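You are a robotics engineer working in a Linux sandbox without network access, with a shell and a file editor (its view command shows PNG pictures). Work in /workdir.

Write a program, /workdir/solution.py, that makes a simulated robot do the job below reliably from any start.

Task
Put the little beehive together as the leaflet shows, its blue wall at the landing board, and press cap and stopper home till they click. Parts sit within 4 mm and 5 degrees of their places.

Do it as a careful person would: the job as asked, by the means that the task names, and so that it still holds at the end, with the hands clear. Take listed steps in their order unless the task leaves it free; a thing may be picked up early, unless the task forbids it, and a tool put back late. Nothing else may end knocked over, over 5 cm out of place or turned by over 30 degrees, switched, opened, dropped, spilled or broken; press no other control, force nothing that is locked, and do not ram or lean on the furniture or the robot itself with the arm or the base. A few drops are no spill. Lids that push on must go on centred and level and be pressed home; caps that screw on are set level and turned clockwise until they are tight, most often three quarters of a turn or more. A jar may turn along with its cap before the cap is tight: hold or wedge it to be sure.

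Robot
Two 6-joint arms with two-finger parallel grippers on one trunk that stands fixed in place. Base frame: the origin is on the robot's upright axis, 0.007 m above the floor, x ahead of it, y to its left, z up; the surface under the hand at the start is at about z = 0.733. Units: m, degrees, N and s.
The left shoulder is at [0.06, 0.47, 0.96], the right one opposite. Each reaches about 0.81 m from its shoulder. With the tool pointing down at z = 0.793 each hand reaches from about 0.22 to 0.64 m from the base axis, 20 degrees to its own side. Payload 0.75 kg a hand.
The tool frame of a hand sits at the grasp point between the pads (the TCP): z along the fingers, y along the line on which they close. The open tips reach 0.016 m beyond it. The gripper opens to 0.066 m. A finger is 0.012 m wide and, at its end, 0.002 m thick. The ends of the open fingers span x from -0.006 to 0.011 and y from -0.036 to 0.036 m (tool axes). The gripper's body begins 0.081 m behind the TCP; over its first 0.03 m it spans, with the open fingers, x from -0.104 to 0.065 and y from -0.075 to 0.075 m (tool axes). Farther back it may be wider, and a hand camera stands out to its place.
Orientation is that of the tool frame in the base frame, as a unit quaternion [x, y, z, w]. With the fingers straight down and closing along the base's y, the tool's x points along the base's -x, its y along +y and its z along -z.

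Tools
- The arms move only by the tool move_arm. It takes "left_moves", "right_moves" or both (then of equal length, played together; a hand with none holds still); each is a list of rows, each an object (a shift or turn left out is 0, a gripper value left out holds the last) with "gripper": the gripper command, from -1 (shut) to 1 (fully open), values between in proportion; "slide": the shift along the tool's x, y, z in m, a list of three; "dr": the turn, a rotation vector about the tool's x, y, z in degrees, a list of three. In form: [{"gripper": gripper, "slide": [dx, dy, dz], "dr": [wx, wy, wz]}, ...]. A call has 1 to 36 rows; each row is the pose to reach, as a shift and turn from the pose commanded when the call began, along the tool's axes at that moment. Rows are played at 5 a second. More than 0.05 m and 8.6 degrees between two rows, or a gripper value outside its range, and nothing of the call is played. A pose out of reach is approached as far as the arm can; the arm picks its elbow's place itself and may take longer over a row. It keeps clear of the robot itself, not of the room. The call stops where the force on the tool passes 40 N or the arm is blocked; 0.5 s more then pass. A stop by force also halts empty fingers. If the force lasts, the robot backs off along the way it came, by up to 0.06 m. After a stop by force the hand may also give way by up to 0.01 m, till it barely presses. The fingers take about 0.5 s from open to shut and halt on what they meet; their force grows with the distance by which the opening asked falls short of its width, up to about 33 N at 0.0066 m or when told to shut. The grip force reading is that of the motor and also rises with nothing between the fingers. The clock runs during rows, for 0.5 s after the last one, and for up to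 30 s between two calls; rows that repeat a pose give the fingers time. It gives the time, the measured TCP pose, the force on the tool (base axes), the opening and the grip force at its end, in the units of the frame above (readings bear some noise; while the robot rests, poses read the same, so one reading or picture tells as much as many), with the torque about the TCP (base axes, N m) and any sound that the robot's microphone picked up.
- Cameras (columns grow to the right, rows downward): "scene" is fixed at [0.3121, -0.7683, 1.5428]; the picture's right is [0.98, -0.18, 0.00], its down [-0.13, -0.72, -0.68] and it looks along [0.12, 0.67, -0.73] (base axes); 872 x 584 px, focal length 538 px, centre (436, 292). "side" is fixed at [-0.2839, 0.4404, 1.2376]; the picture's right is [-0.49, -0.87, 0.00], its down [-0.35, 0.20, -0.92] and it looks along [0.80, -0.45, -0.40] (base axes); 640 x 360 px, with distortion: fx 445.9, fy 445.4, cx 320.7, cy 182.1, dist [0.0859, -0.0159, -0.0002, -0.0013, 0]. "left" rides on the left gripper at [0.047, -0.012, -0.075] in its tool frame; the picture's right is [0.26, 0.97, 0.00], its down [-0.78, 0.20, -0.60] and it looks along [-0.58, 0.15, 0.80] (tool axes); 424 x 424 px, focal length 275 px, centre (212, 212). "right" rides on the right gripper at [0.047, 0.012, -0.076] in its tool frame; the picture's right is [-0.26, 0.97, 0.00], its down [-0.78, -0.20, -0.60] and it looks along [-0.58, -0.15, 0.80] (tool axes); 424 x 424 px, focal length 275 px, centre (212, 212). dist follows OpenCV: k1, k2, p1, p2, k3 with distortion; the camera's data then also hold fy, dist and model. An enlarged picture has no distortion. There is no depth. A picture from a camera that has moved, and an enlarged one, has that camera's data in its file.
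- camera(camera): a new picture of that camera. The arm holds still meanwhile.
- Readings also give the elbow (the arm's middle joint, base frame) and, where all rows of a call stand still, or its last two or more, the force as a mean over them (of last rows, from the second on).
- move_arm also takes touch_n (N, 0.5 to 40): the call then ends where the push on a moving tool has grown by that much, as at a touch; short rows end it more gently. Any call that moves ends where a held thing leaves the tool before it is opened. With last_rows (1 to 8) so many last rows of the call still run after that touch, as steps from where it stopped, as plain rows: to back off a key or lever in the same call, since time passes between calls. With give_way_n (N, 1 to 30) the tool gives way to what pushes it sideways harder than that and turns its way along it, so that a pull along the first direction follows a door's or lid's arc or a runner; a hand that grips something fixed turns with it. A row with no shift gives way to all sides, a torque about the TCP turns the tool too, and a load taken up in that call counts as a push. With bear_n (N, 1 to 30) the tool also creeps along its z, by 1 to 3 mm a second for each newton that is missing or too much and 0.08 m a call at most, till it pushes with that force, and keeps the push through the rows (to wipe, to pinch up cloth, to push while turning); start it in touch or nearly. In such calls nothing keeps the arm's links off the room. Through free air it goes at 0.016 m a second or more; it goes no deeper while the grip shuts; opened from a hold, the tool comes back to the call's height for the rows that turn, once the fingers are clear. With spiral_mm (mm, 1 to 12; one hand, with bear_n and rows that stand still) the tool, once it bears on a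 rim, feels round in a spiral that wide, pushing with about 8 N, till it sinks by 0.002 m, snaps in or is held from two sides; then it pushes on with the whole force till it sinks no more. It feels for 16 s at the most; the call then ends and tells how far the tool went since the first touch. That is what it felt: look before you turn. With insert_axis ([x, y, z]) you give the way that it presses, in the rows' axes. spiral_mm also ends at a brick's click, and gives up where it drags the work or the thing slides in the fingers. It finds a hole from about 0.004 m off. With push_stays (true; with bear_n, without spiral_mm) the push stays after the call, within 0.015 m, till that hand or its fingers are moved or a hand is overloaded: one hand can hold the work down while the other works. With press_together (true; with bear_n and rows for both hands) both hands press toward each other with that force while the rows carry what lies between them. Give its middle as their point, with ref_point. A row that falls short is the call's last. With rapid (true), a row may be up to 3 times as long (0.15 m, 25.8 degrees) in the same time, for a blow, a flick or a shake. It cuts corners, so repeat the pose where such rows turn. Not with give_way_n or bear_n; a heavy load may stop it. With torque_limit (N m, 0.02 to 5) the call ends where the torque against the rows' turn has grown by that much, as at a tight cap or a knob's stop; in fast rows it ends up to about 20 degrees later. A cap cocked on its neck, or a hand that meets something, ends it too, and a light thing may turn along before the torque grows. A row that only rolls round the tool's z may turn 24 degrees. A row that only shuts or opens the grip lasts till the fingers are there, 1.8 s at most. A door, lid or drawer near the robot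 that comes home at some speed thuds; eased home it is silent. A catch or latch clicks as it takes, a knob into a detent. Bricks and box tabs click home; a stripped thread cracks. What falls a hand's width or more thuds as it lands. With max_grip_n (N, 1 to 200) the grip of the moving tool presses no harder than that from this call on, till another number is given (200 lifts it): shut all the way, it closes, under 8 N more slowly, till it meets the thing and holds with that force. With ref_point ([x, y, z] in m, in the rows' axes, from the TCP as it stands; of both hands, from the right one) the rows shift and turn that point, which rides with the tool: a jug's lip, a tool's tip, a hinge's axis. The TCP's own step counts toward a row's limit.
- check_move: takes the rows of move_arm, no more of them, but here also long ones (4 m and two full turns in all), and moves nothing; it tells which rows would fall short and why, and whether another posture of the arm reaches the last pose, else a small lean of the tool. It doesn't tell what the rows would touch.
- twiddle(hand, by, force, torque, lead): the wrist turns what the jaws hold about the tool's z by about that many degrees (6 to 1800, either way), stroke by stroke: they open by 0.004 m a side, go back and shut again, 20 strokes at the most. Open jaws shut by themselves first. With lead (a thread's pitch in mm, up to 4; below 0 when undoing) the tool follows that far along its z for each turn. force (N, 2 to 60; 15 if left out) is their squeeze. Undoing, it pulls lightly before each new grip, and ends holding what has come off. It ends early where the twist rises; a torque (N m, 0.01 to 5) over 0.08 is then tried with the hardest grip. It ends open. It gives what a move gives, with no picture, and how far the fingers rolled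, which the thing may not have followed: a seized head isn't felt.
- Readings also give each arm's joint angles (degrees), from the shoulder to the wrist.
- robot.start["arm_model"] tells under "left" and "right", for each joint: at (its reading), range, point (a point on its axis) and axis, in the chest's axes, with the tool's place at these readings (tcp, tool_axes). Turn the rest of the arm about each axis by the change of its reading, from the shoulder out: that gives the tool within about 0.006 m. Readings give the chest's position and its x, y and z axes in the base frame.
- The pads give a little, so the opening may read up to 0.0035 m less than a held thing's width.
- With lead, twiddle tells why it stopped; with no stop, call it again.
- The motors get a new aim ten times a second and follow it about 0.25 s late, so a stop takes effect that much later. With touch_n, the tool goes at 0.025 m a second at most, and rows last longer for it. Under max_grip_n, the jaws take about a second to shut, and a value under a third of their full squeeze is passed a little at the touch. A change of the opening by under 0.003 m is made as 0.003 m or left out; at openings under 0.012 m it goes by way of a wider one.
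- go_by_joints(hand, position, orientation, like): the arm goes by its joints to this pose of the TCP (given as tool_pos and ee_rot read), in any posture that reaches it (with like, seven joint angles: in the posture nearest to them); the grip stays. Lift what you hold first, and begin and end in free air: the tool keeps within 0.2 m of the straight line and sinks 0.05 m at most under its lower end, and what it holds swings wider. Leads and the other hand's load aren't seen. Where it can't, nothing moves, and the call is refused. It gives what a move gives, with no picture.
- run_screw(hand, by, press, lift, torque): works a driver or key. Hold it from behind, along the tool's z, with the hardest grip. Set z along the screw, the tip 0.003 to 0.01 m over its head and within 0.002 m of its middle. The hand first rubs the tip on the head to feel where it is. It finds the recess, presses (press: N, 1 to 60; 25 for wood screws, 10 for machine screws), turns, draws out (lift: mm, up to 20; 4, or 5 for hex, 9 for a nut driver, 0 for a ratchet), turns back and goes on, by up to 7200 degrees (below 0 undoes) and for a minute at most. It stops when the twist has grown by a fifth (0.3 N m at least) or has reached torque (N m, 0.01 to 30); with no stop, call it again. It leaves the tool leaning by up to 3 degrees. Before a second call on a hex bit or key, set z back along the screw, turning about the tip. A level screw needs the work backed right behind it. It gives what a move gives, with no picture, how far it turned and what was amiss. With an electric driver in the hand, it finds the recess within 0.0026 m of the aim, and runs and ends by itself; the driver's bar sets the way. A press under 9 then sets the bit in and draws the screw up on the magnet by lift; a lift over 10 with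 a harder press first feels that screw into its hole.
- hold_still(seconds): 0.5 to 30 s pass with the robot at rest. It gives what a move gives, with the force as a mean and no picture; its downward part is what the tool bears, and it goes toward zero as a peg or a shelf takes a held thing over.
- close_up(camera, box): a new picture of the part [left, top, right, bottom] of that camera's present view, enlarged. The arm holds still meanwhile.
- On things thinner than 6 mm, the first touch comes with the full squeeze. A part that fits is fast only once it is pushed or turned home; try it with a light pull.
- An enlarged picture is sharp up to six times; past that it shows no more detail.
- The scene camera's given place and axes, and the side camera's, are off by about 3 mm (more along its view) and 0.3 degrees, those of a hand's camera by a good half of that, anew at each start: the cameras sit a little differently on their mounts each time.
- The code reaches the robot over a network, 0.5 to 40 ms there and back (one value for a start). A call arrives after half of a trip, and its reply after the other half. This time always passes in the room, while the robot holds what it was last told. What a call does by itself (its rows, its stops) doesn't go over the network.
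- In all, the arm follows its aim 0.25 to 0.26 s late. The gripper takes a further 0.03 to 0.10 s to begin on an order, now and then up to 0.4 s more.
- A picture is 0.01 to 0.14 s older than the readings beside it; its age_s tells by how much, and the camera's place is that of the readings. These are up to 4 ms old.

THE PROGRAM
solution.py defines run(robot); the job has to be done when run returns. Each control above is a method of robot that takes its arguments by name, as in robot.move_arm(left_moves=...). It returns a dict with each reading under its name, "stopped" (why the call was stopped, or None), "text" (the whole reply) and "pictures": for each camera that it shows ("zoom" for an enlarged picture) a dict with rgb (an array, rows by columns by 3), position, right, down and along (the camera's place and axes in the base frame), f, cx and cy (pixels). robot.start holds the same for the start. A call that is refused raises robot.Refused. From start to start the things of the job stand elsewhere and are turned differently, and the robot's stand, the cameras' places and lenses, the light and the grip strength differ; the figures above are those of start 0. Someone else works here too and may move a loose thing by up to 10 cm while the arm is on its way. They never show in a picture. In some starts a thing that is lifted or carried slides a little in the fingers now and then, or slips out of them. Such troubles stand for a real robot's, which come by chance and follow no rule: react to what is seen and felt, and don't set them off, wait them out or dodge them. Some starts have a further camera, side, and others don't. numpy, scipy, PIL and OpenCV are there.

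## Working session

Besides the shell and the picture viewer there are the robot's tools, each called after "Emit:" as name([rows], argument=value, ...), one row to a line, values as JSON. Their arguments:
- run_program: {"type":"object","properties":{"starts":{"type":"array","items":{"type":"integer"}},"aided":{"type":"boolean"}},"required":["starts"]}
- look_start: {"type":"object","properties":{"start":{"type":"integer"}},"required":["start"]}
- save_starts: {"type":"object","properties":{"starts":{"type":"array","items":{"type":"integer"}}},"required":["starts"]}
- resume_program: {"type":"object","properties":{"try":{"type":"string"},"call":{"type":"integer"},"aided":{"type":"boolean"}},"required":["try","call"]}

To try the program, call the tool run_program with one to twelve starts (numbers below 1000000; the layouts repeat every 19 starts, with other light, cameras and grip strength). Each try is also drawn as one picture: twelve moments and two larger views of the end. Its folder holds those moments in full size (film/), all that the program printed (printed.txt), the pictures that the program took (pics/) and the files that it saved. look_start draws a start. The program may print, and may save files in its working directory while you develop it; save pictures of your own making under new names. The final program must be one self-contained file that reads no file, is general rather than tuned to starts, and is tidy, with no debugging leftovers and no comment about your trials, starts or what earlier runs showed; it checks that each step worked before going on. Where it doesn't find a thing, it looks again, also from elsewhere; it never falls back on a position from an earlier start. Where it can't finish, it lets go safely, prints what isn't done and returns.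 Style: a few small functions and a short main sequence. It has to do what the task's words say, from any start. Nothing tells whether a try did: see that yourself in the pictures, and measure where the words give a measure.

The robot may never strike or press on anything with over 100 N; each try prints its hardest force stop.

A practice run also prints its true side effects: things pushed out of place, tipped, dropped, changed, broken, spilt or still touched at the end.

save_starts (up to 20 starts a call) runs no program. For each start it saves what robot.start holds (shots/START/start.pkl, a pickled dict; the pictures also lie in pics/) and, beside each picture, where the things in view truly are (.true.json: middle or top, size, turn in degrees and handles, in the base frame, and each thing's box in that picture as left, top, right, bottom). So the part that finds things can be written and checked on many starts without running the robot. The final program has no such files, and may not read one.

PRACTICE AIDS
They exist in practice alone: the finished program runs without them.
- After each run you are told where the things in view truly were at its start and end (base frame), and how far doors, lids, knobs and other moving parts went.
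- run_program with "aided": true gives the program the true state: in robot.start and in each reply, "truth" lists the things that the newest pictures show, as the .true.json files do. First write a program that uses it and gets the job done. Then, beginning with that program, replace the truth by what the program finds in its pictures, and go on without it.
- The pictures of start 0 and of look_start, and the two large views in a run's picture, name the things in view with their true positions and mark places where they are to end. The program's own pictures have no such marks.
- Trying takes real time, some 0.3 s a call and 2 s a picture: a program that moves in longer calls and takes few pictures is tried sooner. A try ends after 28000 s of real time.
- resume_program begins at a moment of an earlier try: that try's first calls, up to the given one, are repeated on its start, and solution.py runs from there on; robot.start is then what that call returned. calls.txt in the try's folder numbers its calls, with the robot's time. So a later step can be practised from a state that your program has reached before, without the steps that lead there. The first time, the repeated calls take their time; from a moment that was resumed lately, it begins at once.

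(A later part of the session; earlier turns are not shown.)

```bash
cd /workdir && cat src/i_grasps.py src/j_handling.py
```

```text
# ---------------------------------------------------------------- choosing grasps

LIFT, HOVER = 24, 12
HAND_OVER_COST = 3.0
CLOSING = {"x": [turn("z", 90)], "y": [np.eye(4)], "z": [turn("x", 90)], "round": [turn("z", a) for a in range(0, 180, 30)]}


class Grasps:
    """All the ways to pinch a shape: tool poses in its frame, with the widths between the fingers."""

    def __init__(self, shape, pinches):
        options = [(shift(*point) @ axes, turn("y", tilt) @ turn("z", flip) @ shift(*-PINCH), width)
                   for axis, width, points in pinches for point in points for axes in CLOSING[axis]
                   for tilt in range(0, 360, 15) for flip in (0, 180) if axis != "round" or 90 <= tilt <= 270]
        at, tool, width = map(np.array, zip(*options))
        self.model = Body("model", shape, np.eye(4))
        free = self.fits(at @ tool, width)
        self.at, self.tool, self.width = at[free], tool[free], width[free]
        self.T = self.at @ self.tool

    def fits(self, tools, widths):
        return room(placed(tools, hand_balls(widths + 4)), [self.model]) > 0.4 * MM

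    def askew(self, degrees):
        """The same grasps with the fingers leaning against the faces that they pinch."""
        tools = self.tool.copy()
        tools[:, 1, 3] -= 6 * MM * tools[:, 2, 2] * np.sin(degrees * DEG)
        return self.at @ turn("x", degrees) @ tools

    @functools.cache
    def spans(self, degrees):
        """The widths that leaning fingers have to get round; infinite where they would reach too deep."""
        spans = np.full(len(self.T), np.inf)
        for extra in range(15, -1, -3):
            spans = np.where(self.fits(self.askew(degrees), self.width + extra), self.width + extra, spans)
        return spans

    def beside(self, hold, width):
        """The cost of each grasp as a second one, while another hand has this hold."""
        coarse = np.r_[0, 1, 5, 8, 11, 13:22, 22, 23, 27, 30, 33, 35:len(hand_balls(0))]
        if not hasattr(self, "balls"):
            self.balls = placed(self.T, hand_balls(self.width + 12)[:, coarse]).astype(np.float32)
        gap = room_between(placed(hold, hand_balls(width + 12)[coarse]).astype(np.float32), self.balls) / MM
        facing = np.maximum(-self.T[:, :3, 2] @ hold[:3, 2], 0)
        return np.where(gap > 6, (np.maximum(18 - gap, 0) / 9) ** 2 + 2 * facing ** 2, np.inf)

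    def pairs(self):
        return np.array([self.beside(T, width) for T, width in zip(self.T, self.width)])


@functools.cache
def grasps_of(name):
    return Grasps(SHAPES[name], PINCHES[name])


def twist_cost(part, holds, tools):
    """How hard its weight twists a part between the fingers."""
    lever = (inv(holds) @ np.r_[part.shape.middle, 1])[..., :3] - PINCH * MM
    torque = np.cross(lever, tools[..., 2, :3]) * HEFT.get(part.name, 0.15)
    return ((torque / [0.12, 0.05, 0.12]) ** 2).sum(-1)


def miss_cost(part):
    """The cost of each grasp for being like one that has failed on this part."""
    holds = grasps_of(part.name).T
    return sum(5 * np.exp(-(((holds - miss) * [1.5, 1.5, 1.5, 40]) ** 2).sum((1, 2))) for miss in part.misses)


def nearness_cost(balls, bodies):
    """The cost of each set of balls for coming near the bodies."""
    spare = room(balls * [1, 1, 1, 1.1], bodies, 8 * MM) / MM
    return np.where(spare > -1.5, ((8 - spare) / 4.5) ** 2, np.inf)


def tightness(bench, arm, part, tools, gaps):
    """The cost of stacks of tool poses (way point, grasp): for strain, and for coming near other things."""
    q = backward(arm.shoulder, tools)
    cost = strain(q).max(0) + np.where(np.ptp(q, axis=0).max(1) < 80 * DEG, 0, np.inf)
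    k = np.nonzero(np.isfinite(cost))[0]
    if len(k):
        hands = hand_balls(gaps[k])
        balls = np.array([arm_balls(arm.shoulder, postures[k], hands) for postures in q])
        cost[k] += nearness_cost(balls, bench.obstacles(part)).max(0)
    return cost


def leans(part):
    """By how much the fingers may lean against the faces that they pinch, each with its cost."""
    most = 30 if "wall" in part.name or part.name == "roof" else 10
    return [(degrees, (degrees / 8) ** 2) for degrees in sorted(range(-most, most + 1, 5), key=abs)]


def pick_costs(bench, arm, part, lift=LIFT, leaning=None):
    """For each grasp the cost of taking the part with it, and by how much the fingers have to lean."""
    grasps = grasps_of(part.name)
    cost, lean = np.full(len(grasps.T), np.inf), np.zeros(len(grasps.T))
    for degrees, price in leaning or leans(part):
        k = np.nonzero((cost > price + 2) & (grasps.spans(degrees) < 60))[0]
        tools = part.T @ grasps.askew(degrees)[k]
        way = np.array([tools, tools @ shift(z=-20), tools @ shift(z=-50), shift(z=lift) @ tools])
        new = tightness(bench, arm, part, way, grasps.spans(degrees)[k] + 8) + price
        new += twist_cost(part, grasps.T[k], tools) * (lift > 0) + 0.5 * (1 + tools[:, 2, 2])
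        lean[k], cost[k] = np.where(new < cost[k], degrees, lean[k]), np.minimum(new, cost[k])
    return cost + miss_cost(part), lean


def least_pick_cost(bench, part):
    return min(pick_costs(bench, arm, part)[0].min() for arm in bench.arms)


def slant_cost(part, holds, seat):
    """How ill these holds suit pushing the part straight down into its seat."""
    tools = seat @ holds
    aside = (tools @ np.r_[PINCH * MM, 1])[:, :2] - apply(seat, part.shape.middle)[:2]
    return 6 * (1 + tools[:, 2, 2]) + (aside ** 2).sum(1) / (25 * MM) ** 2 + twist_cost(part, holds, tools)


def place_costs(bench, arm, part, place, holds, widths):
    """For each hold the cost of setting the part in its place, and the best of the place's equal seats."""
    costs = []
    for seat in place.poses():
        tools = shift(z=place.drop) @ seat @ holds
        cost = slant_cost(part, holds, seat) * (1 if place.base else 0.2)
        k = np.nonzero(cost < 12)[0]
        rise = place.entry - place.drop
        way = np.array([tools, tools @ shift(z=-30), shift(z=rise / 2) @ tools, shift(z=rise + HOVER) @ tools])
        cost[cost >= 12] = np.inf
        cost[k] += tightness(bench, arm, part, way[:, k], widths[k] + 5)
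        costs.append(cost)
    return np.min(costs, 0), np.argmin(costs, 0)


def onward_costs(bench, part, place, hand_overs):
    """For each arm and grasp the cost of getting the part to its place with at most so many hand-overs."""
    grasps = grasps_of(part.name)
    direct = {arm: place_costs(bench, arm, part, place, grasps.T, grasps.width)[0] for arm in bench.arms}
    costs = direct
    for _ in range(hand_overs):
        costs = {arm: np.minimum(direct[arm], HAND_OVER_COST + (grasps.pairs + costs[bench.other(arm)]).min(1))
                 for arm in bench.arms}
    return costs


@functools.cache
def meeting_poses():
    """Poses of a tool between the shoulders, high over the table."""
    return np.array([pose(position) @ turn("z", yaw) @ turn("y", 180 - tilt) @ turn("z", roll - yaw)
                     for position in grid((0.33, 0.42, 0.5), (-0.1, 0, 0.1), (0.98, 1.08)) for tilt in (0, 22, 45, 68, 90)
                     for yaw in range(0, 360, 30 if tilt else 360) for roll in range(0, 360, 30)])


def plan_meeting(bench, giver, onward):
    """The taker's best grasp for a hand-over, with the pose at which the giver holds the part out."""
    part, taker = giver.held, bench.other(giver)
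    grasps, best = grasps_of(part.name), (np.inf, None, None)
    giving = strain(backward(giver.shoulder, meeting_poses())) + twist_cost(part, giver.hold, meeting_poses())
    middles = meeting_poses() @ inv(giver.hold) @ np.r_[part.shape.middle, 1]
    giving += np.interp(bench.mat_room()[cells(middles)], (0, 80), (2.5, 0)) + 3 * np.maximum(middles[:, 2] - 0.9, 0)
    tools, giving = meeting_poses()[giving < 6], giving[giving < 6]
    costs = grasps.beside(giver.hold, giver.gap) + onward + miss_cost(part)
    for k in np.argsort(costs)[:40]:
        if costs[k] + 0.5 >= best[0]:
            break
        takes = tools @ inv(giver.hold) @ grasps.T[k]
        q = backward(taker.shoulder, np.array([takes, takes @ shift(z=-55)]))
        total = costs[k] + giving + strain(q).max(0) + twist_cost(part, grasps.T[k], takes)
        total += 0.3 * strain(backward(giver.shoulder, tools @ shift(z=-45))) + 99 * (np.ptp(q, axis=0).max(1) > 1)
        few = np.argsort(total)[:12]
        a = giver.balls(backward(giver.shoulder, tools[few]))
        b = taker.balls(q[0, few], grasps.width[k])
        free = (room(np.hstack([a, b]), bench.obstacles()) > 0.03) & (room_between(a[:, -12:], b[:, -12:]) > 0.03)
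        for j in few[free][:1]:
            best = min(best, (total[j], k, tools[j]), key=first)
    if best[0] > 90:
        raise Trouble(f"the {part.name} cannot be passed to the other hand")
    return best[1:]


class Place:
    """Where a part goes: one of several equal seats, on the hive's floor or on the table.

    Heights over the seat (mm): at entry the part reaches the hive, at mouth the fit gets close, at drop it is let go.
    """

    def __init__(self, name, seats, entry, mouth=0, drop=0, clicks=False):
        self.name, self.seats, self.entry, self.mouth, self.drop, self.clicks = name, seats, entry, mouth, drop, clicks
        self.base, self.part = None, None  # the floor that it is on, and the part that has been set in it
        corners = SHAPES[name].corners
        self.feet = corners[np.abs(corners[:, 2] / MM - (76.4 if name in ("feeder", "frame") else 0)) < 1]

    def poses(self):
        return [seat if self.base is None else self.base.T @ seat for seat in self.seats]

    def holds(self, part):
        """Whether the part sits in one of the seats; a round one may be turned any way."""
        axes = slice(2 if len(self.seats) > 2 else 0, 3)
        return any(np.linalg.norm(apply(seat, part.shape.middle) - part.middle) < 3.6 * MM
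                   and np.linalg.norm((seat - part.T)[:3, axes], axis=0).max() < 4.5 * DEG for seat in self.poses())


def ways(count, seat):
    return [seat @ turn("z", 360 * k / count) for k in range(count)]


FRONT, BACK = shift(0, -63, 30), shift(0, 63, 30) @ turn("z", 180)
LEAFLET = [
    Place("white wall", [BACK], 105, 105), Place("blue wall", [FRONT], 105, 105),
    *(Place("end wall", ways(2, shift(x, 0, 30) @ turn("z", 90)), 105, 105) for x in (-101, 101)),
    Place("yellow slide", [FRONT @ shift(y=-5.5)], 48, 48, drop=28),
    Place("green slide", [BACK @ shift(y=-5.5)], 55, 55, drop=35),
    Place("feeder", ways(2, shift(70, 0, 40.4)), 95, 18.6),
    Place("slab", ways(2, shift(70, 0, 43.4)), 82, 82, drop=18),
    *(Place("frame", ways(2, shift(x, 0, 40.4)), 95, 18.6) for x in (-70, 35, -35, 0)),
    Place("crown board", [shift(0, 0, 125.4)], 10, 10),
    Place("cage", ways(12, shift(-17.5, 0, 78.6)), 52, 52),
    Place("stopper", ways(12, shift(70, 0, 125.4)), 4.7, 4.7, clicks=True),
    Place("cap", ways(12, shift(-17.5, 0, 141)), 8, 8, clicks=True),
    Place("roof", ways(2, shift(0, 0, 121)), 34, 14),
]
# ---------------------------------------------------------------- taking and passing on

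def opening(bench, part, tool, width):
    """The finger gap that leaves the most room both inside and outside the fingers."""
    gaps = np.minimum(width + np.arange(5, 28, 2), 66)
    outside = room(placed(tool, hand_balls(gaps)), bench.obstacles(part)) / MM
    return gaps[np.argmax(np.minimum(outside + 1, (gaps - width) / 2) + gaps / 50)]


def confirm(bench, part, points=None, scale=1.0):
    """Looks at a part, and complains if it or a thing near it does not show where it should be."""
    support = bench.look(part, points, scale)
    near = [body for body in bench.resting(part)
            if not body.base and np.linalg.norm(body.middle - part.middle) < body.shape.radius + 0.15]
    for body in (part, *near):
        if astray(support[body]) and astray(bench.look(body, scale=4)[body]):
            raise Trouble(f"the {body.name} is not where it was")


def locate(bench, part, poses):
    """Fits a part from each of several guessed poses till one agrees well, and keeps the best."""
    found = []
    for part.T in poses:
        found.append((bench.look(part, scale=3)[part][0], part.T))
        if found[-1][0] > 0.3:
            return
    part.T = max(found, key=first)[1]
    confirm(bench, part)


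def pinch(bench, arm, part, k, lean=0):
    """Brings the open fingers round a part by one of its grasps, looking on the way, and shuts them."""
    grasps = grasps_of(part.name)
    grasp, width = grasps.askew(lean)[k], grasps.spans(lean)[k]
    gap = opening(bench, part, part.T @ grasp, width)
    part.misses.append(grasp)
    travel(bench, arm, part.T @ grasp @ shift(z=-50), gap)
    confirm(bench, part, scale=3)
    arm.glide(part.T @ grasp @ shift(z=-22))
    confirm(bench, part, around(apply(part.T @ grasp, PINCH * MM), 30))
    arm.settle(part.T @ grasp @ shift(z=-20), [PINCH * MM], (gap - width) / 4 + 0.5, 3)
    arm.glide(part.T @ grasp, 8, free=False)
    if arm.settle(part.T @ grasp, [PINCH * MM], 1.5, 2, free=False) > 4:
        raise Trouble(f"the fingers do not get round the {part.name}")
    arm.grip(0)
    if not max(grasps.width[k] - 4, 0.8) < arm.gap < width + 3:
        arm.grip(gap)
        raise Trouble(f"the fingers missed the {part.name}")
    part.misses.pop()


def seize(arm, part, k):
    """Notes that the part is now in the hand, with the pinched place squarely between the fingers."""
    at = grasps_of(part.name).at[k]
    A = inv(arm.T) @ part.T @ at
    swing = Rotation.align_vectors([(0, np.sign(A[1, 1]), 0)], [A[:3, 1]])[0].as_rotvec()
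    arm.held, arm.hold, part.base = part, at @ inv(nudged(A, np.r_[0, -A[1, 3], 0, swing])), arm


def let_go(bench, arm, part):
    """Opens the fingers as far as there is room, and draws them back."""
    arm.held = None
    arm.grip(opening(bench, part, arm.T, arm.gap + 1))
    arm.glide(arm.T @ shift(z=-32), 10)


def lift_clear(bench, arm):
    """Raises the held part till it is free of the things about it."""
    lifts = np.array([shift(z=height) for height in range(LIFT, 140, 12)])
    lifts = lifts[:max(np.isfinite(np.cumsum(strain(backward(arm.shoulder, lifts @ arm.T)))).sum(), 1)]
    spare = room(placed(lifts @ arm.held.T, arm.held.shape.balls), bench.obstacles(), 7 * MM)
    arm.glide(lifts[spare.argmax()] @ arm.T, 6, free=False)


def take(bench, arm, part, k, lean):
    """Picks a part up with one of its grasps."""
    pinch(bench, arm, part, k, lean)
    seize(arm, part, k)
    lift_clear(bench, arm)
    confirm(bench, part, scale=2)


def hand_over(bench, giver, onward):
    """Passes a part to the other hand, which takes it by the grasp that is best for what follows."""
    part, taker = giver.held, bench.other(giver)
    k, meeting = plan_meeting(bench, giver, onward)
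    park(bench, taker)
    travel(bench, giver, meeting)
    pinch(bench, taker, part, k)
    seize(taker, part, k)
    let_go(bench, giver, part)
    park(bench, giver)
    return taker


def fetch(bench, part, place):
    """Gets a part into a hand that can set it in its place."""
    if part.base not in bench.arms:
        confirm(bench, part, scale=3)
        onward = onward_costs(bench, part, place, 2)
        picks = {arm: pick_costs(bench, arm, part) for arm in bench.arms}
        arm = min(bench.arms, key=lambda arm: (picks[arm][0] + onward[arm]).min())
        costs = picks[arm][0] + onward[arm]
        if not np.isfinite(costs.min()):
            raise Trouble(f"the {part.name} is out of reach")
        park(bench, bench.other(arm))
        take(bench, arm, part, costs.argmin(), picks[arm][1][costs.argmin()])
    for later in (1, 0, 0):
        arm = part.base
        onward = onward_costs(bench, part, place, later)[bench.other(arm)]
        direct = place_costs(bench, arm, part, place, arm.hold[None], np.array([arm.gap]))[0][0]
        if direct <= HAND_OVER_COST + 1 + (grasps_of(part.name).beside(arm.hold, arm.gap) + onward).min():
            break
        hand_over(bench, arm, onward)
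    return part.base


# ---------------------------------------------------------------- setting parts in

def put_down(bench, arm, place):
    """Sets the held part on the table."""
    part = arm.held
    seat = place.poses()[place_costs(bench, arm, part, place, arm.hold[None], np.array([arm.gap]))[1][0]]
    travel(bench, arm, shift(z=place.entry + HOVER) @ seat @ arm.hold)
    confirm(bench, part, scale=3)
    arm.glide(shift(z=-2) @ seat @ arm.hold, 5, free=False)
    part.base, part.T = None, seat
    let_go(bench, arm, part)
    confirm(bench, part, scale=3)


def bear_down(arm, limit):
    """Pushes straight down, ever harder, till there is a click or the force reaches the limit, and eases off again."""
    rest, ordered, J = arm.aim, backward(arm.origin, arm.aim), jacobian(arm.shoulder, arm.q)
    torque = -(J[:3] + np.cross(J[3:].T, arm.T[:3, :3] @ PINCH * MM).T)[2]
    for newtons in range(3, 48, 3):
        if arm.clicked or np.linalg.norm(arm.force) > limit:
            break
        arm.send(line(arm.aim, forward(arm.origin, ordered + newtons * torque / STIFFNESS)[0], 4, 2))
        log('press', newtons, arm.force, arm.T[:3, 3] * 1e3)
    arm.send(line(arm.aim, rest, 10, 4))


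def top_of(part):
    """The point of a part's surface straight over its middle."""
    column = np.r_[part.middle, 0] + np.outer(np.arange(60, -60, -0.25) * MM, (0, 0, 1, 0))
    return column[np.argmax(room(column[:, None], [part]) <= 0), :3]


def touch_top(bench, arm, part, attitude):
    """Sets the tips of the shut fingers on top of a part."""
    above = lambda height: shift(z=height) @ pose(top_of(part), attitude) @ shift(*-PINCH)
    travel(bench, arm, above(25))
    arm.grip(0)
    confirm(bench, part, scale=2)
    arm.settle(above(8), [PINCH * MM], 1.5, 4)
    arm.glide(above(0), 3, free=False)


class Insertion:
    """The way of a held part into the seat that suits the hand best."""

    def __init__(self, bench, arm, place):
        self.bench, self.arm, self.place, self.part = bench, arm, place, arm.held
        self.choice = place_costs(bench, arm, arm.held, place, arm.hold[None], np.array([arm.gap]))[1][0]

    @property
    def seat(self):
        return self.place.poses()[self.choice]

    def tool(self, height):
        return shift(z=height) @ self.seat @ self.arm.hold

    def feet(self):
        """How far the part's feet are from where they belong (mm)."""
        return (apply(self.part.T, self.place.feet) - apply(self.seat, self.place.feet)) / MM

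    def approach(self):
        travel(self.bench, self.arm, self.tool(self.place.entry + HOVER))
        confirm(self.bench, self.part, scale=3)
        if self.place.entry > self.place.mouth:
            self.arm.settle(self.tool(self.place.entry + 6), apply(inv(self.arm.hold), [(0, 0, 0)]), (1.5, 1.5, 5), 3)

    def enter(self):
        """Tries the mouth, aiming against each miss, till the part's feet are in."""
        arm, mouth, aim = self.arm, self.place.mouth, np.zeros(2)
        look = lambda: confirm(self.bench, self.part, around(apply(shift(z=mouth) @ self.seat, self.place.feet), 22))
        for attempt in range(8):
            aside = shift(*aim + self.bench.random.normal(size=2) * 0.2 * max(attempt - 2, 0))
            arm.glide(aside @ self.tool(mouth + 5), 10)
            look()
            arm.settle(aside @ self.tool(mouth + 3), apply(inv(arm.hold), self.place.feet), (0.7, 0.7, 2))
            arm.glide(aside @ self.tool(mouth - 8), 3, free=False)
            look()
            log('   mouth', offset(self.seat, self.part.T) * SC, self.feet()[:, 2].max() - mouth, aside[:2, 3] * 1e3)
            if arm.clicked or self.feet()[:, 2].max() < mouth - 3.2:
                return
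            aim = np.clip(0.6 * (aim - self.feet()[:, :2].mean(0)), -1.5, 1.5)
        raise Trouble(f"the {self.part.name} does not go in")

    def sink(self):
        """Lowers the part to its seat, or to where it may drop the rest of the way."""
        for beyond in (2, 6, 12):
            self.arm.glide(self.tool(self.place.drop - beyond), 8, free=False)
            confirm(self.bench, self.part)
            log('   down', offset(self.seat, self.part.T) * SC, self.arm.force)
            if self.arm.clicked or self.feet()[:, 2].mean() < 1.2 * self.place.drop + 3:
                break


def set_in(bench, arm, place):
    """Lowers the held part into its place, presses it home if it is one that clicks, and lets it go."""
    part, way = arm.held, Insertion(bench, arm, place)
    way.approach()
    way.enter()
    way.sink()
    if place.clicks:
        bear_down(arm, 27)
    part.base = place.base
    let_go(bench, arm, part)
    locate(bench, part, [way.seat, *line(way.seat, part.T, 12, 90)])
    if place.clicks and not arm.clicked:
        touch_top(bench, arm, part, arm.T[:3, :3])
        bear_down(arm, 36)
        arm.glide(shift(z=30) @ arm.T)
    log('   SEATED', part.name, (inv(way.seat) @ part.T)[:3, 3] * 1e3, offset(way.seat, part.T)[3:] / DEG, arm.clicked)
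    if not place.holds(part) or place.clicks and not arm.clicked:
        raise Trouble(f"the {part.name} does not sit right")
```

```bash
cd /workdir && cat src/k_dragging.py src/l_main.py exp/go.py exp/devkit.py
```

```text
# ---------------------------------------------------------------- drawing things within reach

FOOTING = {"floor": 115, "wall rack": 90, "roof": 120}  # how far the friction under a thing reaches from its middle (mm)
OUT_OF_REACH, PULL_COST = 25, 3
WEDGING = [(-24, 0), (24, 0), (-31, 2), (31, 2)]  # fingers that lean so far wedge a wall in its rack, so it does not climb out


def wrists(tools):
    return tools[..., :3, 3] - HAND_LENGTH * tools[..., :3, 2]


@functools.cache
def placing_needs(place):
    """Where over the floor a wrist may be to set a part in, and at what cost."""
    part, grasps = Body(place.name, SHAPES[place.name], np.eye(4)), grasps_of(place.name)
    hive = [Body("floor", SHAPES["floor"], np.eye(4))]
    hive += [Body(done.name, SHAPES[done.name], done.seats[0]) for done in LEAFLET[:LEAFLET.index(place)]]
    hands, options = hand_balls(grasps.width + 5), []
    for seat in place.seats[:2]:
        cost = slant_cost(part, grasps.T, seat) + nearness_cost(placed(shift(z=place.drop) @ seat @ grasps.T, hands), hive)
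        options.append(np.c_[wrists(shift(z=place.entry + HOVER) @ seat @ grasps.T), cost][cost < 10])
    return np.unique(np.vstack(options).round(3), axis=0)


def picking_needs(bench, part, ground):
    """Where over its ground a wrist may be to pick a part up, and at what cost."""
    grasps, options = grasps_of(part.name), []
    for degrees, price in leans(part):
        k = np.isfinite(grasps.spans(degrees))
        tools, hands = part.T @ grasps.askew(degrees)[k], hand_balls(grasps.spans(degrees)[k] + 8)
        cost = nearness_cost(placed(tools, hands), [bench.table, *(b for b in bench.group(ground) if b is not part)])
        cost += 2 * price + twist_cost(part, grasps.T[k], tools) + 4 * (1 + tools[:, 2, 2]) ** 2
        options.append(np.c_[wrists(inv(ground.T) @ shift(z=LIFT) @ tools), cost][cost < OUT_OF_REACH])
    return np.unique(np.vstack(options).round(3), axis=0)


def reach_cost(arms, needs, poses):
    """For each pose of a ground, how hard it is for the arms to meet all these needs."""
    shoulders = np.array([arm.shoulder for arm in arms]) - poses[:, None, :3, 3]
    shoulders, total = np.float32(shoulders @ poses[:, :3, :3]), 0
    for options in map(np.float32, needs):
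        at = options[:, :3]
        span = np.sqrt((shoulders ** 2).sum(2)[..., None] + (at ** 2).sum(1) - 2 * shoulders @ at.T)
        cost = options[:, 3] + (np.clip(span - 0.545, 0, 0.05) / 0.028) ** 2 + (span > 0.594) * (OUT_OF_REACH + 300 * (span - 0.594))
        total += cost.min((1, 2))
    return total


def drag_grips(bench, ground):
    """The best grip of each arm at each place by which a thing can be dragged: cost, arm, part, grasp and lean."""
    handles, grips = [body for body in bench.group(ground) if body.name.endswith(("floor", "roof", "wall", "board"))], {}
    leaning = WEDGING if ground.name == "wall rack" else None
    for part, arm in itertools.product(handles, bench.arms):
        grasps, (costs, lean) = grasps_of(part.name), pick_costs(bench, arm, part, 0, leaning)
        for k in np.argsort(costs)[:np.isfinite(costs).sum()]:
            grips.setdefault((arm, part, *grasps.at[k][:3, 3]), (costs[k], arm, part, k, lean[k]))
    return sorted(grips.values(), key=first)[:8]


def trail(ground, handles, steps):
    """The poses (way, step) of a thing that is drawn by a point of it, on each of several ways."""
    middle = apply(ground.T, ground.shape.middle)[:2] @ [1, 1j]
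    hand = handles[:, :2] @ [1, 1j]
    lever, turned, poses = hand - middle, np.zeros(len(hand)), []
    for step in steps.T:
        swing = (lever.conj() * step).imag / ((FOOTING[ground.name] * MM) ** 2 + np.abs(lever) ** 2)
        hand, lever, turned = hand + step, lever * np.exp(1j * swing), turned + swing
        origin = hand - lever - middle * np.exp(1j * turned)
        M = np.tile(np.eye(4), (len(hand), 1, 1))
        M[:, :3, :3], M[:, 0, 3], M[:, 1, 3] = about("z", turned), origin.real, origin.imag
        poses.append(M @ ground.T)
    return np.stack(poses, 1)


def plan_drag(bench, ground, merit, movable):
    """The best of many ways to drag a thing: its grip, poses and the loose things in the way; None if none gains."""
    grips, random, count = drag_grips(bench, ground), bench.random, 3000
    if not grips:
        return None
    choice = random.integers(len(grips), size=count)
    holds = np.array([inv(ground.T) @ part.T @ grasps_of(part.name).askew(lean)[k] for _, _, part, k, lean in grips])[choice]
    bend = random.uniform(-2.2, 2.2, (count, 1)) * np.clip((np.arange(20) - random.uniform(1, 12, (count, 1))) / 3, 0, 1)
    poses = trail(ground, apply(ground.T, holds[:, :3] @ np.r_[PINCH * MM, 1]),
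                  15 * MM * np.exp(1j * (random.uniform(0, 2 * np.pi, (count, 1)) + bend)))
    shoulders = np.array([grip[1].shoulder for grip in grips])[choice, None]
    blocked = np.linalg.norm(wrists(poses @ holds[:, None]) - shoulders, axis=2) > 0.597
    cost = PULL_COST + 0.5 * np.array([grip[0] for grip in grips])[choice, None] + 0.15 * np.arange(20)
    rim = GROUND[np.abs(distances(footprint(ground.shape, [ground.T])) + 4) < 0.1]
    rim = rim[np.unique(rim // (16 * MM), axis=0, return_index=True)[1]] + ground.T[:3, 3] * UP
    passed = cells(placed(np.float32(poses @ inv(ground.T)), np.float32(np.pad(rim, ((0, 0), (0, 1))))))
    in_the_way = {}
    for body in [None, *(body for body in bench.resting(*bench.group(ground)) if not body.base)]:
        away = distances(footprint(body.shape, [body.T])) if body else bench.mat_room()
        gap, at_first = away[passed].min(2), away[cells(rim)].min()
        struck = np.maximum.accumulate(gap < np.minimum(at_first - 4 + np.arange(20), 16), 1)
        if body in movable:
            in_the_way[body] = struck | (gap < min(at_first - 4, 40 if body.shape.radius < 0.1 else 0)) | (at_first < 0)
            cost[in_the_way[body]] += 2 + least_pick_cost(bench, body) + (body.shape.radius / (45 * MM)) ** 2
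        else:
            blocked |= struck
    free = ~np.maximum.accumulate(blocked, 1)
    cost[~free] = np.inf
    cost[free] += merit(poses[free])
    for way in np.argsort(cost.min(1))[:60]:
        last = cost[way].argmin()
        if cost[way, last] > merit(ground.T[None])[0]:
            break
        arm, loose = grips[choice[way]][1], [body for body, struck in in_the_way.items() if struck[way, last]]
        postures = backward(arm.shoulder, poses[way, :last + 1] @ holds[way])
        spare = room(arm.balls(postures, 30), bench.obstacles(*bench.group(ground), *loose))
        if np.isfinite(strain(postures)).all() and spare.min() > 8 * MM:
            log('   drag plan', ground.name, 'cost %.1f merit %.1f from %.1f' % (cost[way, last], merit(poses[way, last][None])[0], merit(ground.T[None])[0]), offset(ground.T, poses[way, last])[[0, 1, 5]] * SC[[0, 1, 5]], last + 1, [b.name for b in loose])
            return grips[choice[way]][1:], poses[way, :last + 1], loose
    return None


def drag(bench, ground, grip, poses):
    """Pinches a thing and draws it over the mat by stages, looking after each; the wrist turns along with it."""
    arm, part, k, lean = grip
    way = (poses @ inv(ground.T) @ part.T @ grasps_of(part.name).at[k])[:, :2, 3] @ [1, 1j]
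    park(bench, bench.other(arm))
    pinch(bench, arm, part, k, lean)
    hold, lead = inv(ground.T) @ arm.T, 5 * MM
    tips = lambda: apply(arm.T, PINCH * MM)[:2] @ [1, 1j]
    for stage in np.split(way, range(2, len(way), 4)):
        start, handle = tips(), apply(ground.T @ hold, [PINCH * MM])
        steps = np.diff([start, *stage])
        ahead = [arm.T, *(pose(lead * unit(np.r_[step.real, step.imag, 0])) @ T @ hold
                          for step, T in zip(steps, trail(ground, handle, steps[None])[0]))]
        arm.follow([arm.joints_for(T) for a, b in zip(ahead, ahead[1:]) for T in line(a, b, 8, 4)], free=False)
        log('   pulled', arm.force, 'gap', arm.gap, 'lead', lead * 1e3, 'short', np.round((stage[-1] - tips()) * 1e3))
        arm.follow([arm.q], free=False)
        lead = np.clip(lead + 0.8 * ((stage[-1] - tips()) * abs(steps[-1]) / steps[-1]).real, 0, 30 * MM)
        move(bench.group(ground), trail(ground, handle, np.full((1, 4), (tips() - start) / 4))[0, -1])
        for body in dict.fromkeys((ground, part)):
            confirm(bench, body, scale=5 if body is ground else 3)
    let_go(bench, arm, part)
    confirm(bench, ground, scale=3)
    log('   DRAGGED', offset(poses[-1], ground.T) * SC)


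def later_pick_cost(bench, part, site):
    """How hard a part will be to pick up once the hive stands at this site."""
    later = copy.copy(bench)
    later.bodies = [Body("hive", HIVE, site), *(body for body in bench.bodies if body.name not in ("floor", part.name))]
    return least_pick_cost(later, part)


def free_seats(bench, arm, part, swept):
    """Poses on the bare mat, clear of the swept area and apart from each other, that suit a part, with their costs."""
    taken = np.any([footprint(body.shape, [body.T]) for body in bench.resting(part)], 0)
    spare = np.minimum(np.minimum(distances(swept) - 10, distances(taken)), bench.mat_room())
    attitude = max(lying(part.shape), key=lambda T: T[2, :3] @ part.T[2, :3])
    turned = [bench.table.T @ turn("z", heading(part.T @ inv(attitude)) + yaw) @ attitude for yaw in range(-90, 91, 15)]
    seats = (np.array([pose(spot) for spot in GROUND[::4, ::4][spare[::4, ::4] > 20]])[:, None] @ turned).reshape(-1, 4, 4)
    gap = spare[cells(placed(np.float32(seats), np.float32(part.shape.balls)))].min(1)
    few = bench.random.permutation(np.nonzero(gap > 12)[0])[:3000]
    seats, gap, model = seats[few], gap[few], Body(part.name, part.shape, turned[0])
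    cost = reach_cost([arm], [picking_needs(bench, model, model)], seats) + (np.maximum(50 - gap, 0) / 25) ** 2
    cost += np.linalg.norm((seats - part.T) * [0.3, 0.3, 0.3, 4], axis=(1, 2))
    while cost.min(initial=np.inf) < 15:
        k = cost.argmin()
        yield cost[k], seats[k]
        cost[np.linalg.norm((seats - seats[k]) * ([part.shape.radius / 2] * 3 + [1]), axis=(1, 2)) < 40 * MM] = np.inf


def set_aside(bench, part, swept, site):
    """Puts a loose thing down where it can be fetched from later; tells whether there was such a spot."""
    if part.base in bench.arms:
        arm, holds, widths, picks = part.base, part.base.hold[None], np.array([part.base.gap]), np.zeros(1)
    else:
        arm, picks = min(((arm, pick_costs(bench, arm, part)[0]) for arm in bench.arms), key=lambda item: item[1].min())
        holds, widths, picks = (values[picks < picks.min() + 6] for values in (grasps_of(part.name).T, grasps_of(part.name).width, picks))
    best = (np.inf, None)
    for cost, seat in itertools.islice(free_seats(bench, arm, part, swept), 40 if len(picks) else 0):
        if cost < best[0]:
            place = Place(part.name, [seat], entry=10)
            cost += (picks + place_costs(bench, arm, part, place, holds, widths)[0]).min() - picks.min()
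            best = min(best, (cost + later_pick_cost(bench, Body(part.name, part.shape, seat), site), place), key=first)
    if best[1]:
        put_down(bench, fetch(bench, part, best[1]), best[1])
    return best[1] is not None


def fetch_hemmed_in(bench, swept, site):
    """Moves the loose parts that would be much harder to get at once the hive stands at this site."""
    for part in bench.loose():
        if later_pick_cost(bench, part, site) > least_pick_cost(bench, part) + 5:
            set_aside(bench, part, swept, site)


def bring(bench, ground, merit, enough=PULL_COST):
    """Drags a thing, in as many pulls as are of use, to where its pose has the least cost."""
    movable = bench.loose()
    for _ in range(6):
        if merit(ground.T[None])[0] < enough or not (plan := plan_drag(bench, ground, merit, movable)):
            break
        grip, poses, loose = plan
        swept, site = footprint(ground.shape, poses), poses[-1] if ground is bench.floor else bench.floor.T
        for part in sorted(loose, key=lambda body: (body.shape.radius < 0.1, body.name == "roof", least_pick_cost(bench, body))):
            if not set_aside(bench, part, swept, site):
                movable.remove(part)
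                break
        else:
            if ground is bench.floor:
                fetch_hemmed_in(bench, swept, site)
            drag(bench, ground, grip, poses)


def bring_hive(bench):
    """Sees to it that the arms get to the hive's empty places, and to the parts round it."""
    floor, needs = bench.floor, [placing_needs(place) for place in LEAFLET if not place.part]
    bare = len(bench.group(floor)) == 1
    bring(bench, floor, lambda poses: 1.5 * reach_cost(bench.arms, needs, poses), 22 if bare else 1.5 * OUT_OF_REACH)
    if bare:
        fetch_hemmed_in(bench, footprint(floor.shape, [floor.T]), floor.T)


def draw_clear(bench, part):
    """Presses on a flat part that the fingers cannot get round, and draws it to where they can."""
    others, mat, ends = bench.resting(part), bench.mat_room(), []
    for length, angle in itertools.product((25, 45, 70), range(0, 360, 30)):
        way = np.array(line(part.T, shift(*turn("z", angle)[:3, 0] * length) @ part.T, 5, 5))
        spare = room(placed(np.array([part.T, *way]), part.shape.balls), others, 5 * MM)
        if spare.min() > spare[0] - MM and mat[cells(apply(way[-1], part.shape.middle))] > 15:
            moved = Body(part.name, part.shape, way[-1])
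            ends.append((later_pick_cost(bench, moved, bench.floor.T) + length / 100, way[-1] @ inv(part.T)))
    cost, step = min(ends, key=first, default=(np.inf, None))
    if cost + PULL_COST < least_pick_cost(bench, part):
        tools = np.array([pose(top_of(part), T[:3, :3]) @ shift(*-PINCH) for T in meeting_poses()[:300]])
        costs = np.array([tightness(bench, arm, part, np.array([tools, step @ tools, shift(z=30) @ tools]), np.zeros(len(tools)))
                          for arm in bench.arms]) + 5 * (1 + tools[:, 2, 2])
        if np.isfinite(costs.min()):
            arm = bench.arms[costs.min(1).argmin()]
            park(bench, bench.other(arm))
            touch_top(bench, arm, part, tools[costs.min(0).argmin(), :3, :3])
            pressed = shift(z=-6) @ arm.T
            arm.follow([arm.joints_for(T) for T in (pressed, *line(pressed, step @ pressed, 5, 5))], free=False)
            arm.glide(shift(z=30) @ arm.T)
            locate(bench, part, line(part.T, step @ part.T, 15, 5)[::-1])


def bring_part(bench, part):
    """Gets a part to where it can be picked up; the wall rack goes back to its place before its last wall is taken."""
    ground = part.base or part
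    if ground not in bench.arms and ground.name in ("wall rack", "roof"):
        stock = bench.group(ground)[1:] or [part]
        needs = [picking_needs(bench, body, ground) for body in stock]
        weight = 0 if ground is part else 1 if len(stock) > 1 else 30
        bring(bench, ground, lambda poses: reach_cost(bench.arms, needs, poses) + weight * straying_cost(ground, poses))
    if not part.base and least_pick_cost(bench, part) > 8:
        draw_clear(bench, part)


def straying_cost(body, poses):
    """The cost of leaving a thing that is no part of the hive away from where it stood."""
    away = np.linalg.norm((poses - body.home) @ np.r_[body.shape.middle, 1], axis=1) / (30 * MM)
    turned = np.linalg.norm((poses - body.home)[:, :2, 0], axis=1) / (18 * DEG)
    excess = np.maximum(np.maximum(away, turned) - 1, 0)
    return np.minimum(12 * excess, 4) + 0.3 * excess
# ---------------------------------------------------------------- the job

def free_hand(bench, arm):
    """After a mishap: finds out whether a hand still has its part, and gets it clear of things."""
    part = arm.held
    if part:
        arm.grip(0)
        if arm.clicked:
            part.base = bench.floor
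        if arm.gap > 0.8 and part.base is arm:
            lift_clear(bench, arm)
            pivot = arm.T @ shift(*PINCH)
            return locate(bench, part, [pivot @ turn("y", swing) @ inv(pivot) @ part.T for swing in (0, -20, 20, -45, 45, -70, 70)])
        arm.held = None
        if part.base is arm:
            bench.lose(part)
    if clearance(bench, arm, backward(arm.shoulder, arm.T[None]))[0] < 15 * MM:
        let_go(bench, arm, part)


def recover(bench):
    for arm in sorted(bench.arms, key=lambda arm: arm.held is not None):
        free_hand(bench, arm)
    take_stock(bench)


def persist(bench, step, *arguments):
    """Does a step, and after each mishap sorts things out and tries it again; tells whether it got done."""
    for attempt in range(7):
        try:
            if attempt:
                recover(bench)
            step(bench, *arguments)
            return True
        except (Trouble, bench.robot.Refused) as trouble:
            print(trouble)
    return False


def empty_hands(bench, wanted=None):
    """Puts down what the hands hold, but for the wanted part."""
    for arm in bench.arms:
        if arm.held not in (None, wanted) and not set_aside(bench, arm.held, footprint(HIVE, [bench.floor.T]), bench.floor.T):
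            raise Trouble(f"there is no room for the {arm.held.name}")


def fill(bench, place):
    """Gets a part of the right kind into a place of the hive."""
    spare = [part for part in bench.named(place.name) if all(part is not other.part for other in LEAFLET)]
    if not spare:
        raise Trouble(f"the {place.name} is not to be seen")
    place.base = bench.floor
    part = max(spare, key=lambda part: (part.base is place.base, part.base in bench.arms, not part.base, part.middle[0]))
    if not place.holds(part) or place.clicks and not any(arm.clicked for arm in bench.arms):
        empty_hands(bench, part)
        bring_hive(bench)
        bring_part(bench, part)
        set_in(bench, fetch(bench, part, place), place)
    place.part, part.base = part, place.base
    for arm in bench.arms:
        arm.clicked = False


def stand_back(bench):
    empty_hands(bench)
    for arm in bench.arms:
        park(bench, arm)


def run(robot):
    bench = Bench(robot)
    if persist(bench, survey):
        for place in LEAFLET:
            if not persist(bench, fill, place):
                break
    persist(bench, stand_back)
    missing = [place.name for place in LEAFLET if not place.part]
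    print("Not fitted: " + ", ".join(missing) if missing else "The hive is put together.")
RES=None
_run,_Bench,_fill,_survey=run,Bench,fill,survey
_wrap('set_aside',lambda b,p,*s:(p.name,)); _wrap('recover',lambda b:()); _wrap('touch_top',lambda b,a,p,t:(p.name,t[:,2]))
_print=print
def print(*a): log('PRINT',*a); _print(str(a[0])[:90])
def fill(bench,place):
    if place.part: return
    snap(bench,f'FILL {LEAFLET.index(place)} {place.name}'); _fill(bench,place)
def run(robot):
    bench=begin(robot,RES)
    try:
        if RES or persist(bench,survey):
            for place in LEAFLET:
                if not persist(bench,fill,place): break
        persist(bench,stand_back); snap(bench,'END')
        print('missing %s'%[p.name for p in LEAFLET if not p.part][:3])
    except Exception: log('CRASH',traceback.format_exc()); snap(bench,'crash'); raise
import pickle,time,os,sys,traceback
np.set_printoptions(precision=1,suppress=True,linewidth=220)
SC=np.array([1e3]*3+[1/DEG]*3)
_T0=time.time()
def log(*a):
    with open('log.txt','a') as f: __import__('builtins').print(f'[{PX.n if PX else 0} {time.time()-_T0:.0f}]',*a,file=f)
PX=None
class Proxy:
    def __init__(s,r,n=0): s.r=r; s.start=r.start; s.Refused=r.Refused; s.n=n; s.last=r.start
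    def __getattr__(s,k):
        if k.startswith('__'): raise AttributeError(k)
        def f(**kw):
            s.n+=1; o=getattr(s.r,k)(**kw)
            if 'clock' in o: s.last=o
            extra=[l for l in o['text'].split('\n') if l and not l.startswith(('clock','left_','right_','chest','stops so far'))]
            if extra and k not in('camera','close_up'): log(k,extra)
            return o
        return f
NAMES={'hive floor':'floor','blue front wall':'blue wall','white back wall':'white wall','end wall':'end wall','yellow entrance slide':'yellow slide','green vent slide':'green slide','comb frame':'frame','black feeder':'feeder','sugar slab':'slab','crown board':'crown board','queen cage':'cage','hive roof':'roof'}
def from_truth(bench,TT):
    B=[]
    for t in TT:
        n=NAMES[t['name']]; S=SHAPES[n]
        B.append(Body(n,S,pose(t['centre'])@turn('z',t['yaw'])@turn('x',-90 if t['tilt']==90 else t['tilt'])@pose(-S.middle)))
    g=lambda n:[b for b in B if b.name==n][0]
    wr=Body('wall rack',SHAPES['wall rack'],g('blue wall').T@shift(z=-6)); fr=Body('frame rack',SHAPES['frame rack'],g('slab').T@shift(z=-6))
    bench.table.T=shift(z=g('floor').T[2,3]/MM)
    for b in B:
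        if 'wall' in b.name: b.base=wr
        if b.name in('frame','slab','feeder') and b.T[2,3]>bench.table.T[2,3]+0.003: b.base=fr
    bench.bodies=B+[wr,fr]
def overlay(view,bodies,others=(),k=1,spacing=4):
    im=cv2.resize(view.rgb,None,fx=k,fy=k,interpolation=cv2.INTER_CUBIC)
    px=visible_edges(view,bodies,others,spacing)[1]
    for p in (px+0.5)*k-0.5: cv2.circle(im,(int(p[0]*16),int(p[1]*16)),8,(255,0,255),-1,cv2.LINE_AA,4)
    return im
_shoot,_look=Bench.shoot,Bench.look
SHOTS=[]
def shoot_(s,*a,**k):
    v=_shoot(s,*a,**k); SHOTS.append(v); return v
def slim(v): return dict(rgb=cv2.imencode('.png',v.rgb)[1],T=v.T,f=v.f,c=v.centre)
def look_(s,part,*a,**k):
    SHOTS.clear(); b4={o:o.T for o in s.arms}; P={b:b.T for b in s.bodies}; t=time.process_time()
    sup=_look(s,part,*a,**k)
    log('look',part.name,'%.2f/%d'%sup[part],'moved',offset(P[part],part.T)*SC,*[f'{o.side} {offset(b4[o],o.T)*SC}' for o in s.arms if np.abs(offset(b4[o],o.T)*SC).max()>0.5],len(SHOTS),'views','all %.2f'%(sum(a*n for a,n in sup.values())/max(1,sum(n for a,n in sup.values()))),'cpu %.1f'%(time.process_time()-t))
    rb=[b for arm in s.arms for b in arm.bodies()]
    pickle.dump(dict(views=[slim(v) for v in SHOTS],bodies=[(b.name,b.T,P[b]) for b in s.bodies],part=s.bodies.index(part),robot=[(b.name,b.T) for b in rb],truth=PX.last.get('truth')),open(f'look{PX.n:04d}.pkl','wb'))
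    return sup
Bench.shoot,Bench.look=shoot_,look_
_settle=Arm.settle
def settle_(s,T,*a,**k):
    n=PX.n; r=_settle(s,T,*a,**k); log('settle',s.side,PX.n-n,'calls miss %.2f'%r,offset(s.T,T)*SC); return r
Arm.settle=settle_
class _P(pickle.Pickler):
    def persistent_id(s,o):
        if isinstance(o,Proxy): return 'robot'
        if isinstance(o,Shape): return next((k for k,v in {**SHAPES,'TABLE':TABLE}.items() if v is o))
        if isinstance(o,type) and globals().get(o.__name__) is o: return 'class '+o.__name__
class _U(pickle.Unpickler):
    def persistent_load(s,k): return PX if k=='robot' else globals()[k[6:]] if k.startswith('class ') else {**SHAPES,'TABLE':TABLE}[k]
def snap(bench,tag=''):
    log('SNAP',tag,'call',PX.n,'clock',PX.last['clock']); _P(open(f'snap{PX.n:04d}.pkl','wb')).dump((PX.n,bench,[(p.base,p.part) for p in LEAFLET]))
def begin(robot,resume=None):
    global PX
    PX=Proxy(robot)
    if resume:
        PX.n,bench,L=_U(open(resume,'rb')).load()
        for p,l in zip(LEAFLET,L): p.base,p.part=l
        return bench
    return Bench(PX)
def state(arm,tag,T=None): log(tag,arm.side,'gap %.1f'%arm.gap,'F',arm.force,'grip',PX.last[arm.side+'_grasp_force'],'' if T is None else offset(arm.T,T)*SC)
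_find=Search.go_on
def find(s,owner,view):
    t=time.process_time(); m=_find(s,owner,view); b=s.body
    log('find',b.name,owner.side,m,'%.2f'%s.merit,b.middle*1e3,'%.0f'%heading(b.T),'tilt %.0f'%(np.arccos(np.clip(b.T[2,2],-1,1))/DEG),'cpu %.1f'%(time.process_time()-t)); return m
Search.go_on=find
_glance=Bench.glance
def dump(s,P=None,part=0):
    rb=[b for arm in s.arms for b in arm.bodies()]
    pickle.dump(dict(views=[slim(v) for v in SHOTS],bodies=[(b.name,b.T,(P or {}).get(b,b.T)) for b in s.bodies],part=part,robot=[(b.name,b.T) for b in rb],truth=PX.last.get('truth')),open(f'look{PX.n:04d}.pkl','wb'))
def glance_(s,o):
    SHOTS.clear(); b4=getattr(o,'T',None); v=_glance(s,o)
    log('glance',o.side,'' if b4 is None else offset(b4,o.T)*SC); dump(s); return v
Bench.glance=glance_
def _wrap(name,fmt):
    f=globals()[name]
    def g(*a,**k):
        log(name.upper(),*fmt(*a,**k)); return f(*a,**k)
    globals()[name]=g
def _gd(G): return f'at {apply(G,PINCH*MM)*1e3} z {G[:3,2]} y {G[:3,1]}'
_wrap('pinch',lambda b,arm,part,k,lean=0:(arm.side,part.name,'lean %d'%lean,_gd(G:=grasps_of(part.name).askew(lean)[k]),grasps_of(part.name).spans(lean)[k],'q',backward(arm.shoulder,part.T@G)/DEG))
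_wrap('seize',lambda arm,part,at:(arm.side,'gap %.1f'%arm.gap))
_wrap('set_in',lambda b,arm,pl:(arm.side,pl.name,_gd(arm.hold)))
def lay_truth(bench):
    from_truth(bench,PX.start['truth']); F=pickle.load(open('/workdir/v/floors.pkl','rb')); n=min(F,key=lambda k:np.linalg.norm(F[k]-bench.named('floor')[0].middle))
    for k,T in pickle.load(open('/workdir/v/lay.pkl','rb'))[n].items(): bench.bodies.append(Body(k,SHAPES[k],T))
_follow=Arm.follow
def follow_(s,postures,gap=None,free=True):
    d=dict(side=s.side,q0=s.q.copy(),aim0=s.aim,postures=np.array(postures),bands=s.friction.bands.copy(),free=free,held=s.held and s.held.name,sh=s.shoulder)
    r=_follow(s,postures,gap,free)
    d.update(n=PX.n,q1=s.q.copy(),aim=s.aim,ja=PX.last.get(s.side+'_joint angles'),F=s.force)
    with open('follow.pkl','ab') as f: pickle.dump(d,f)
    return r
Arm.follow=follow_
```

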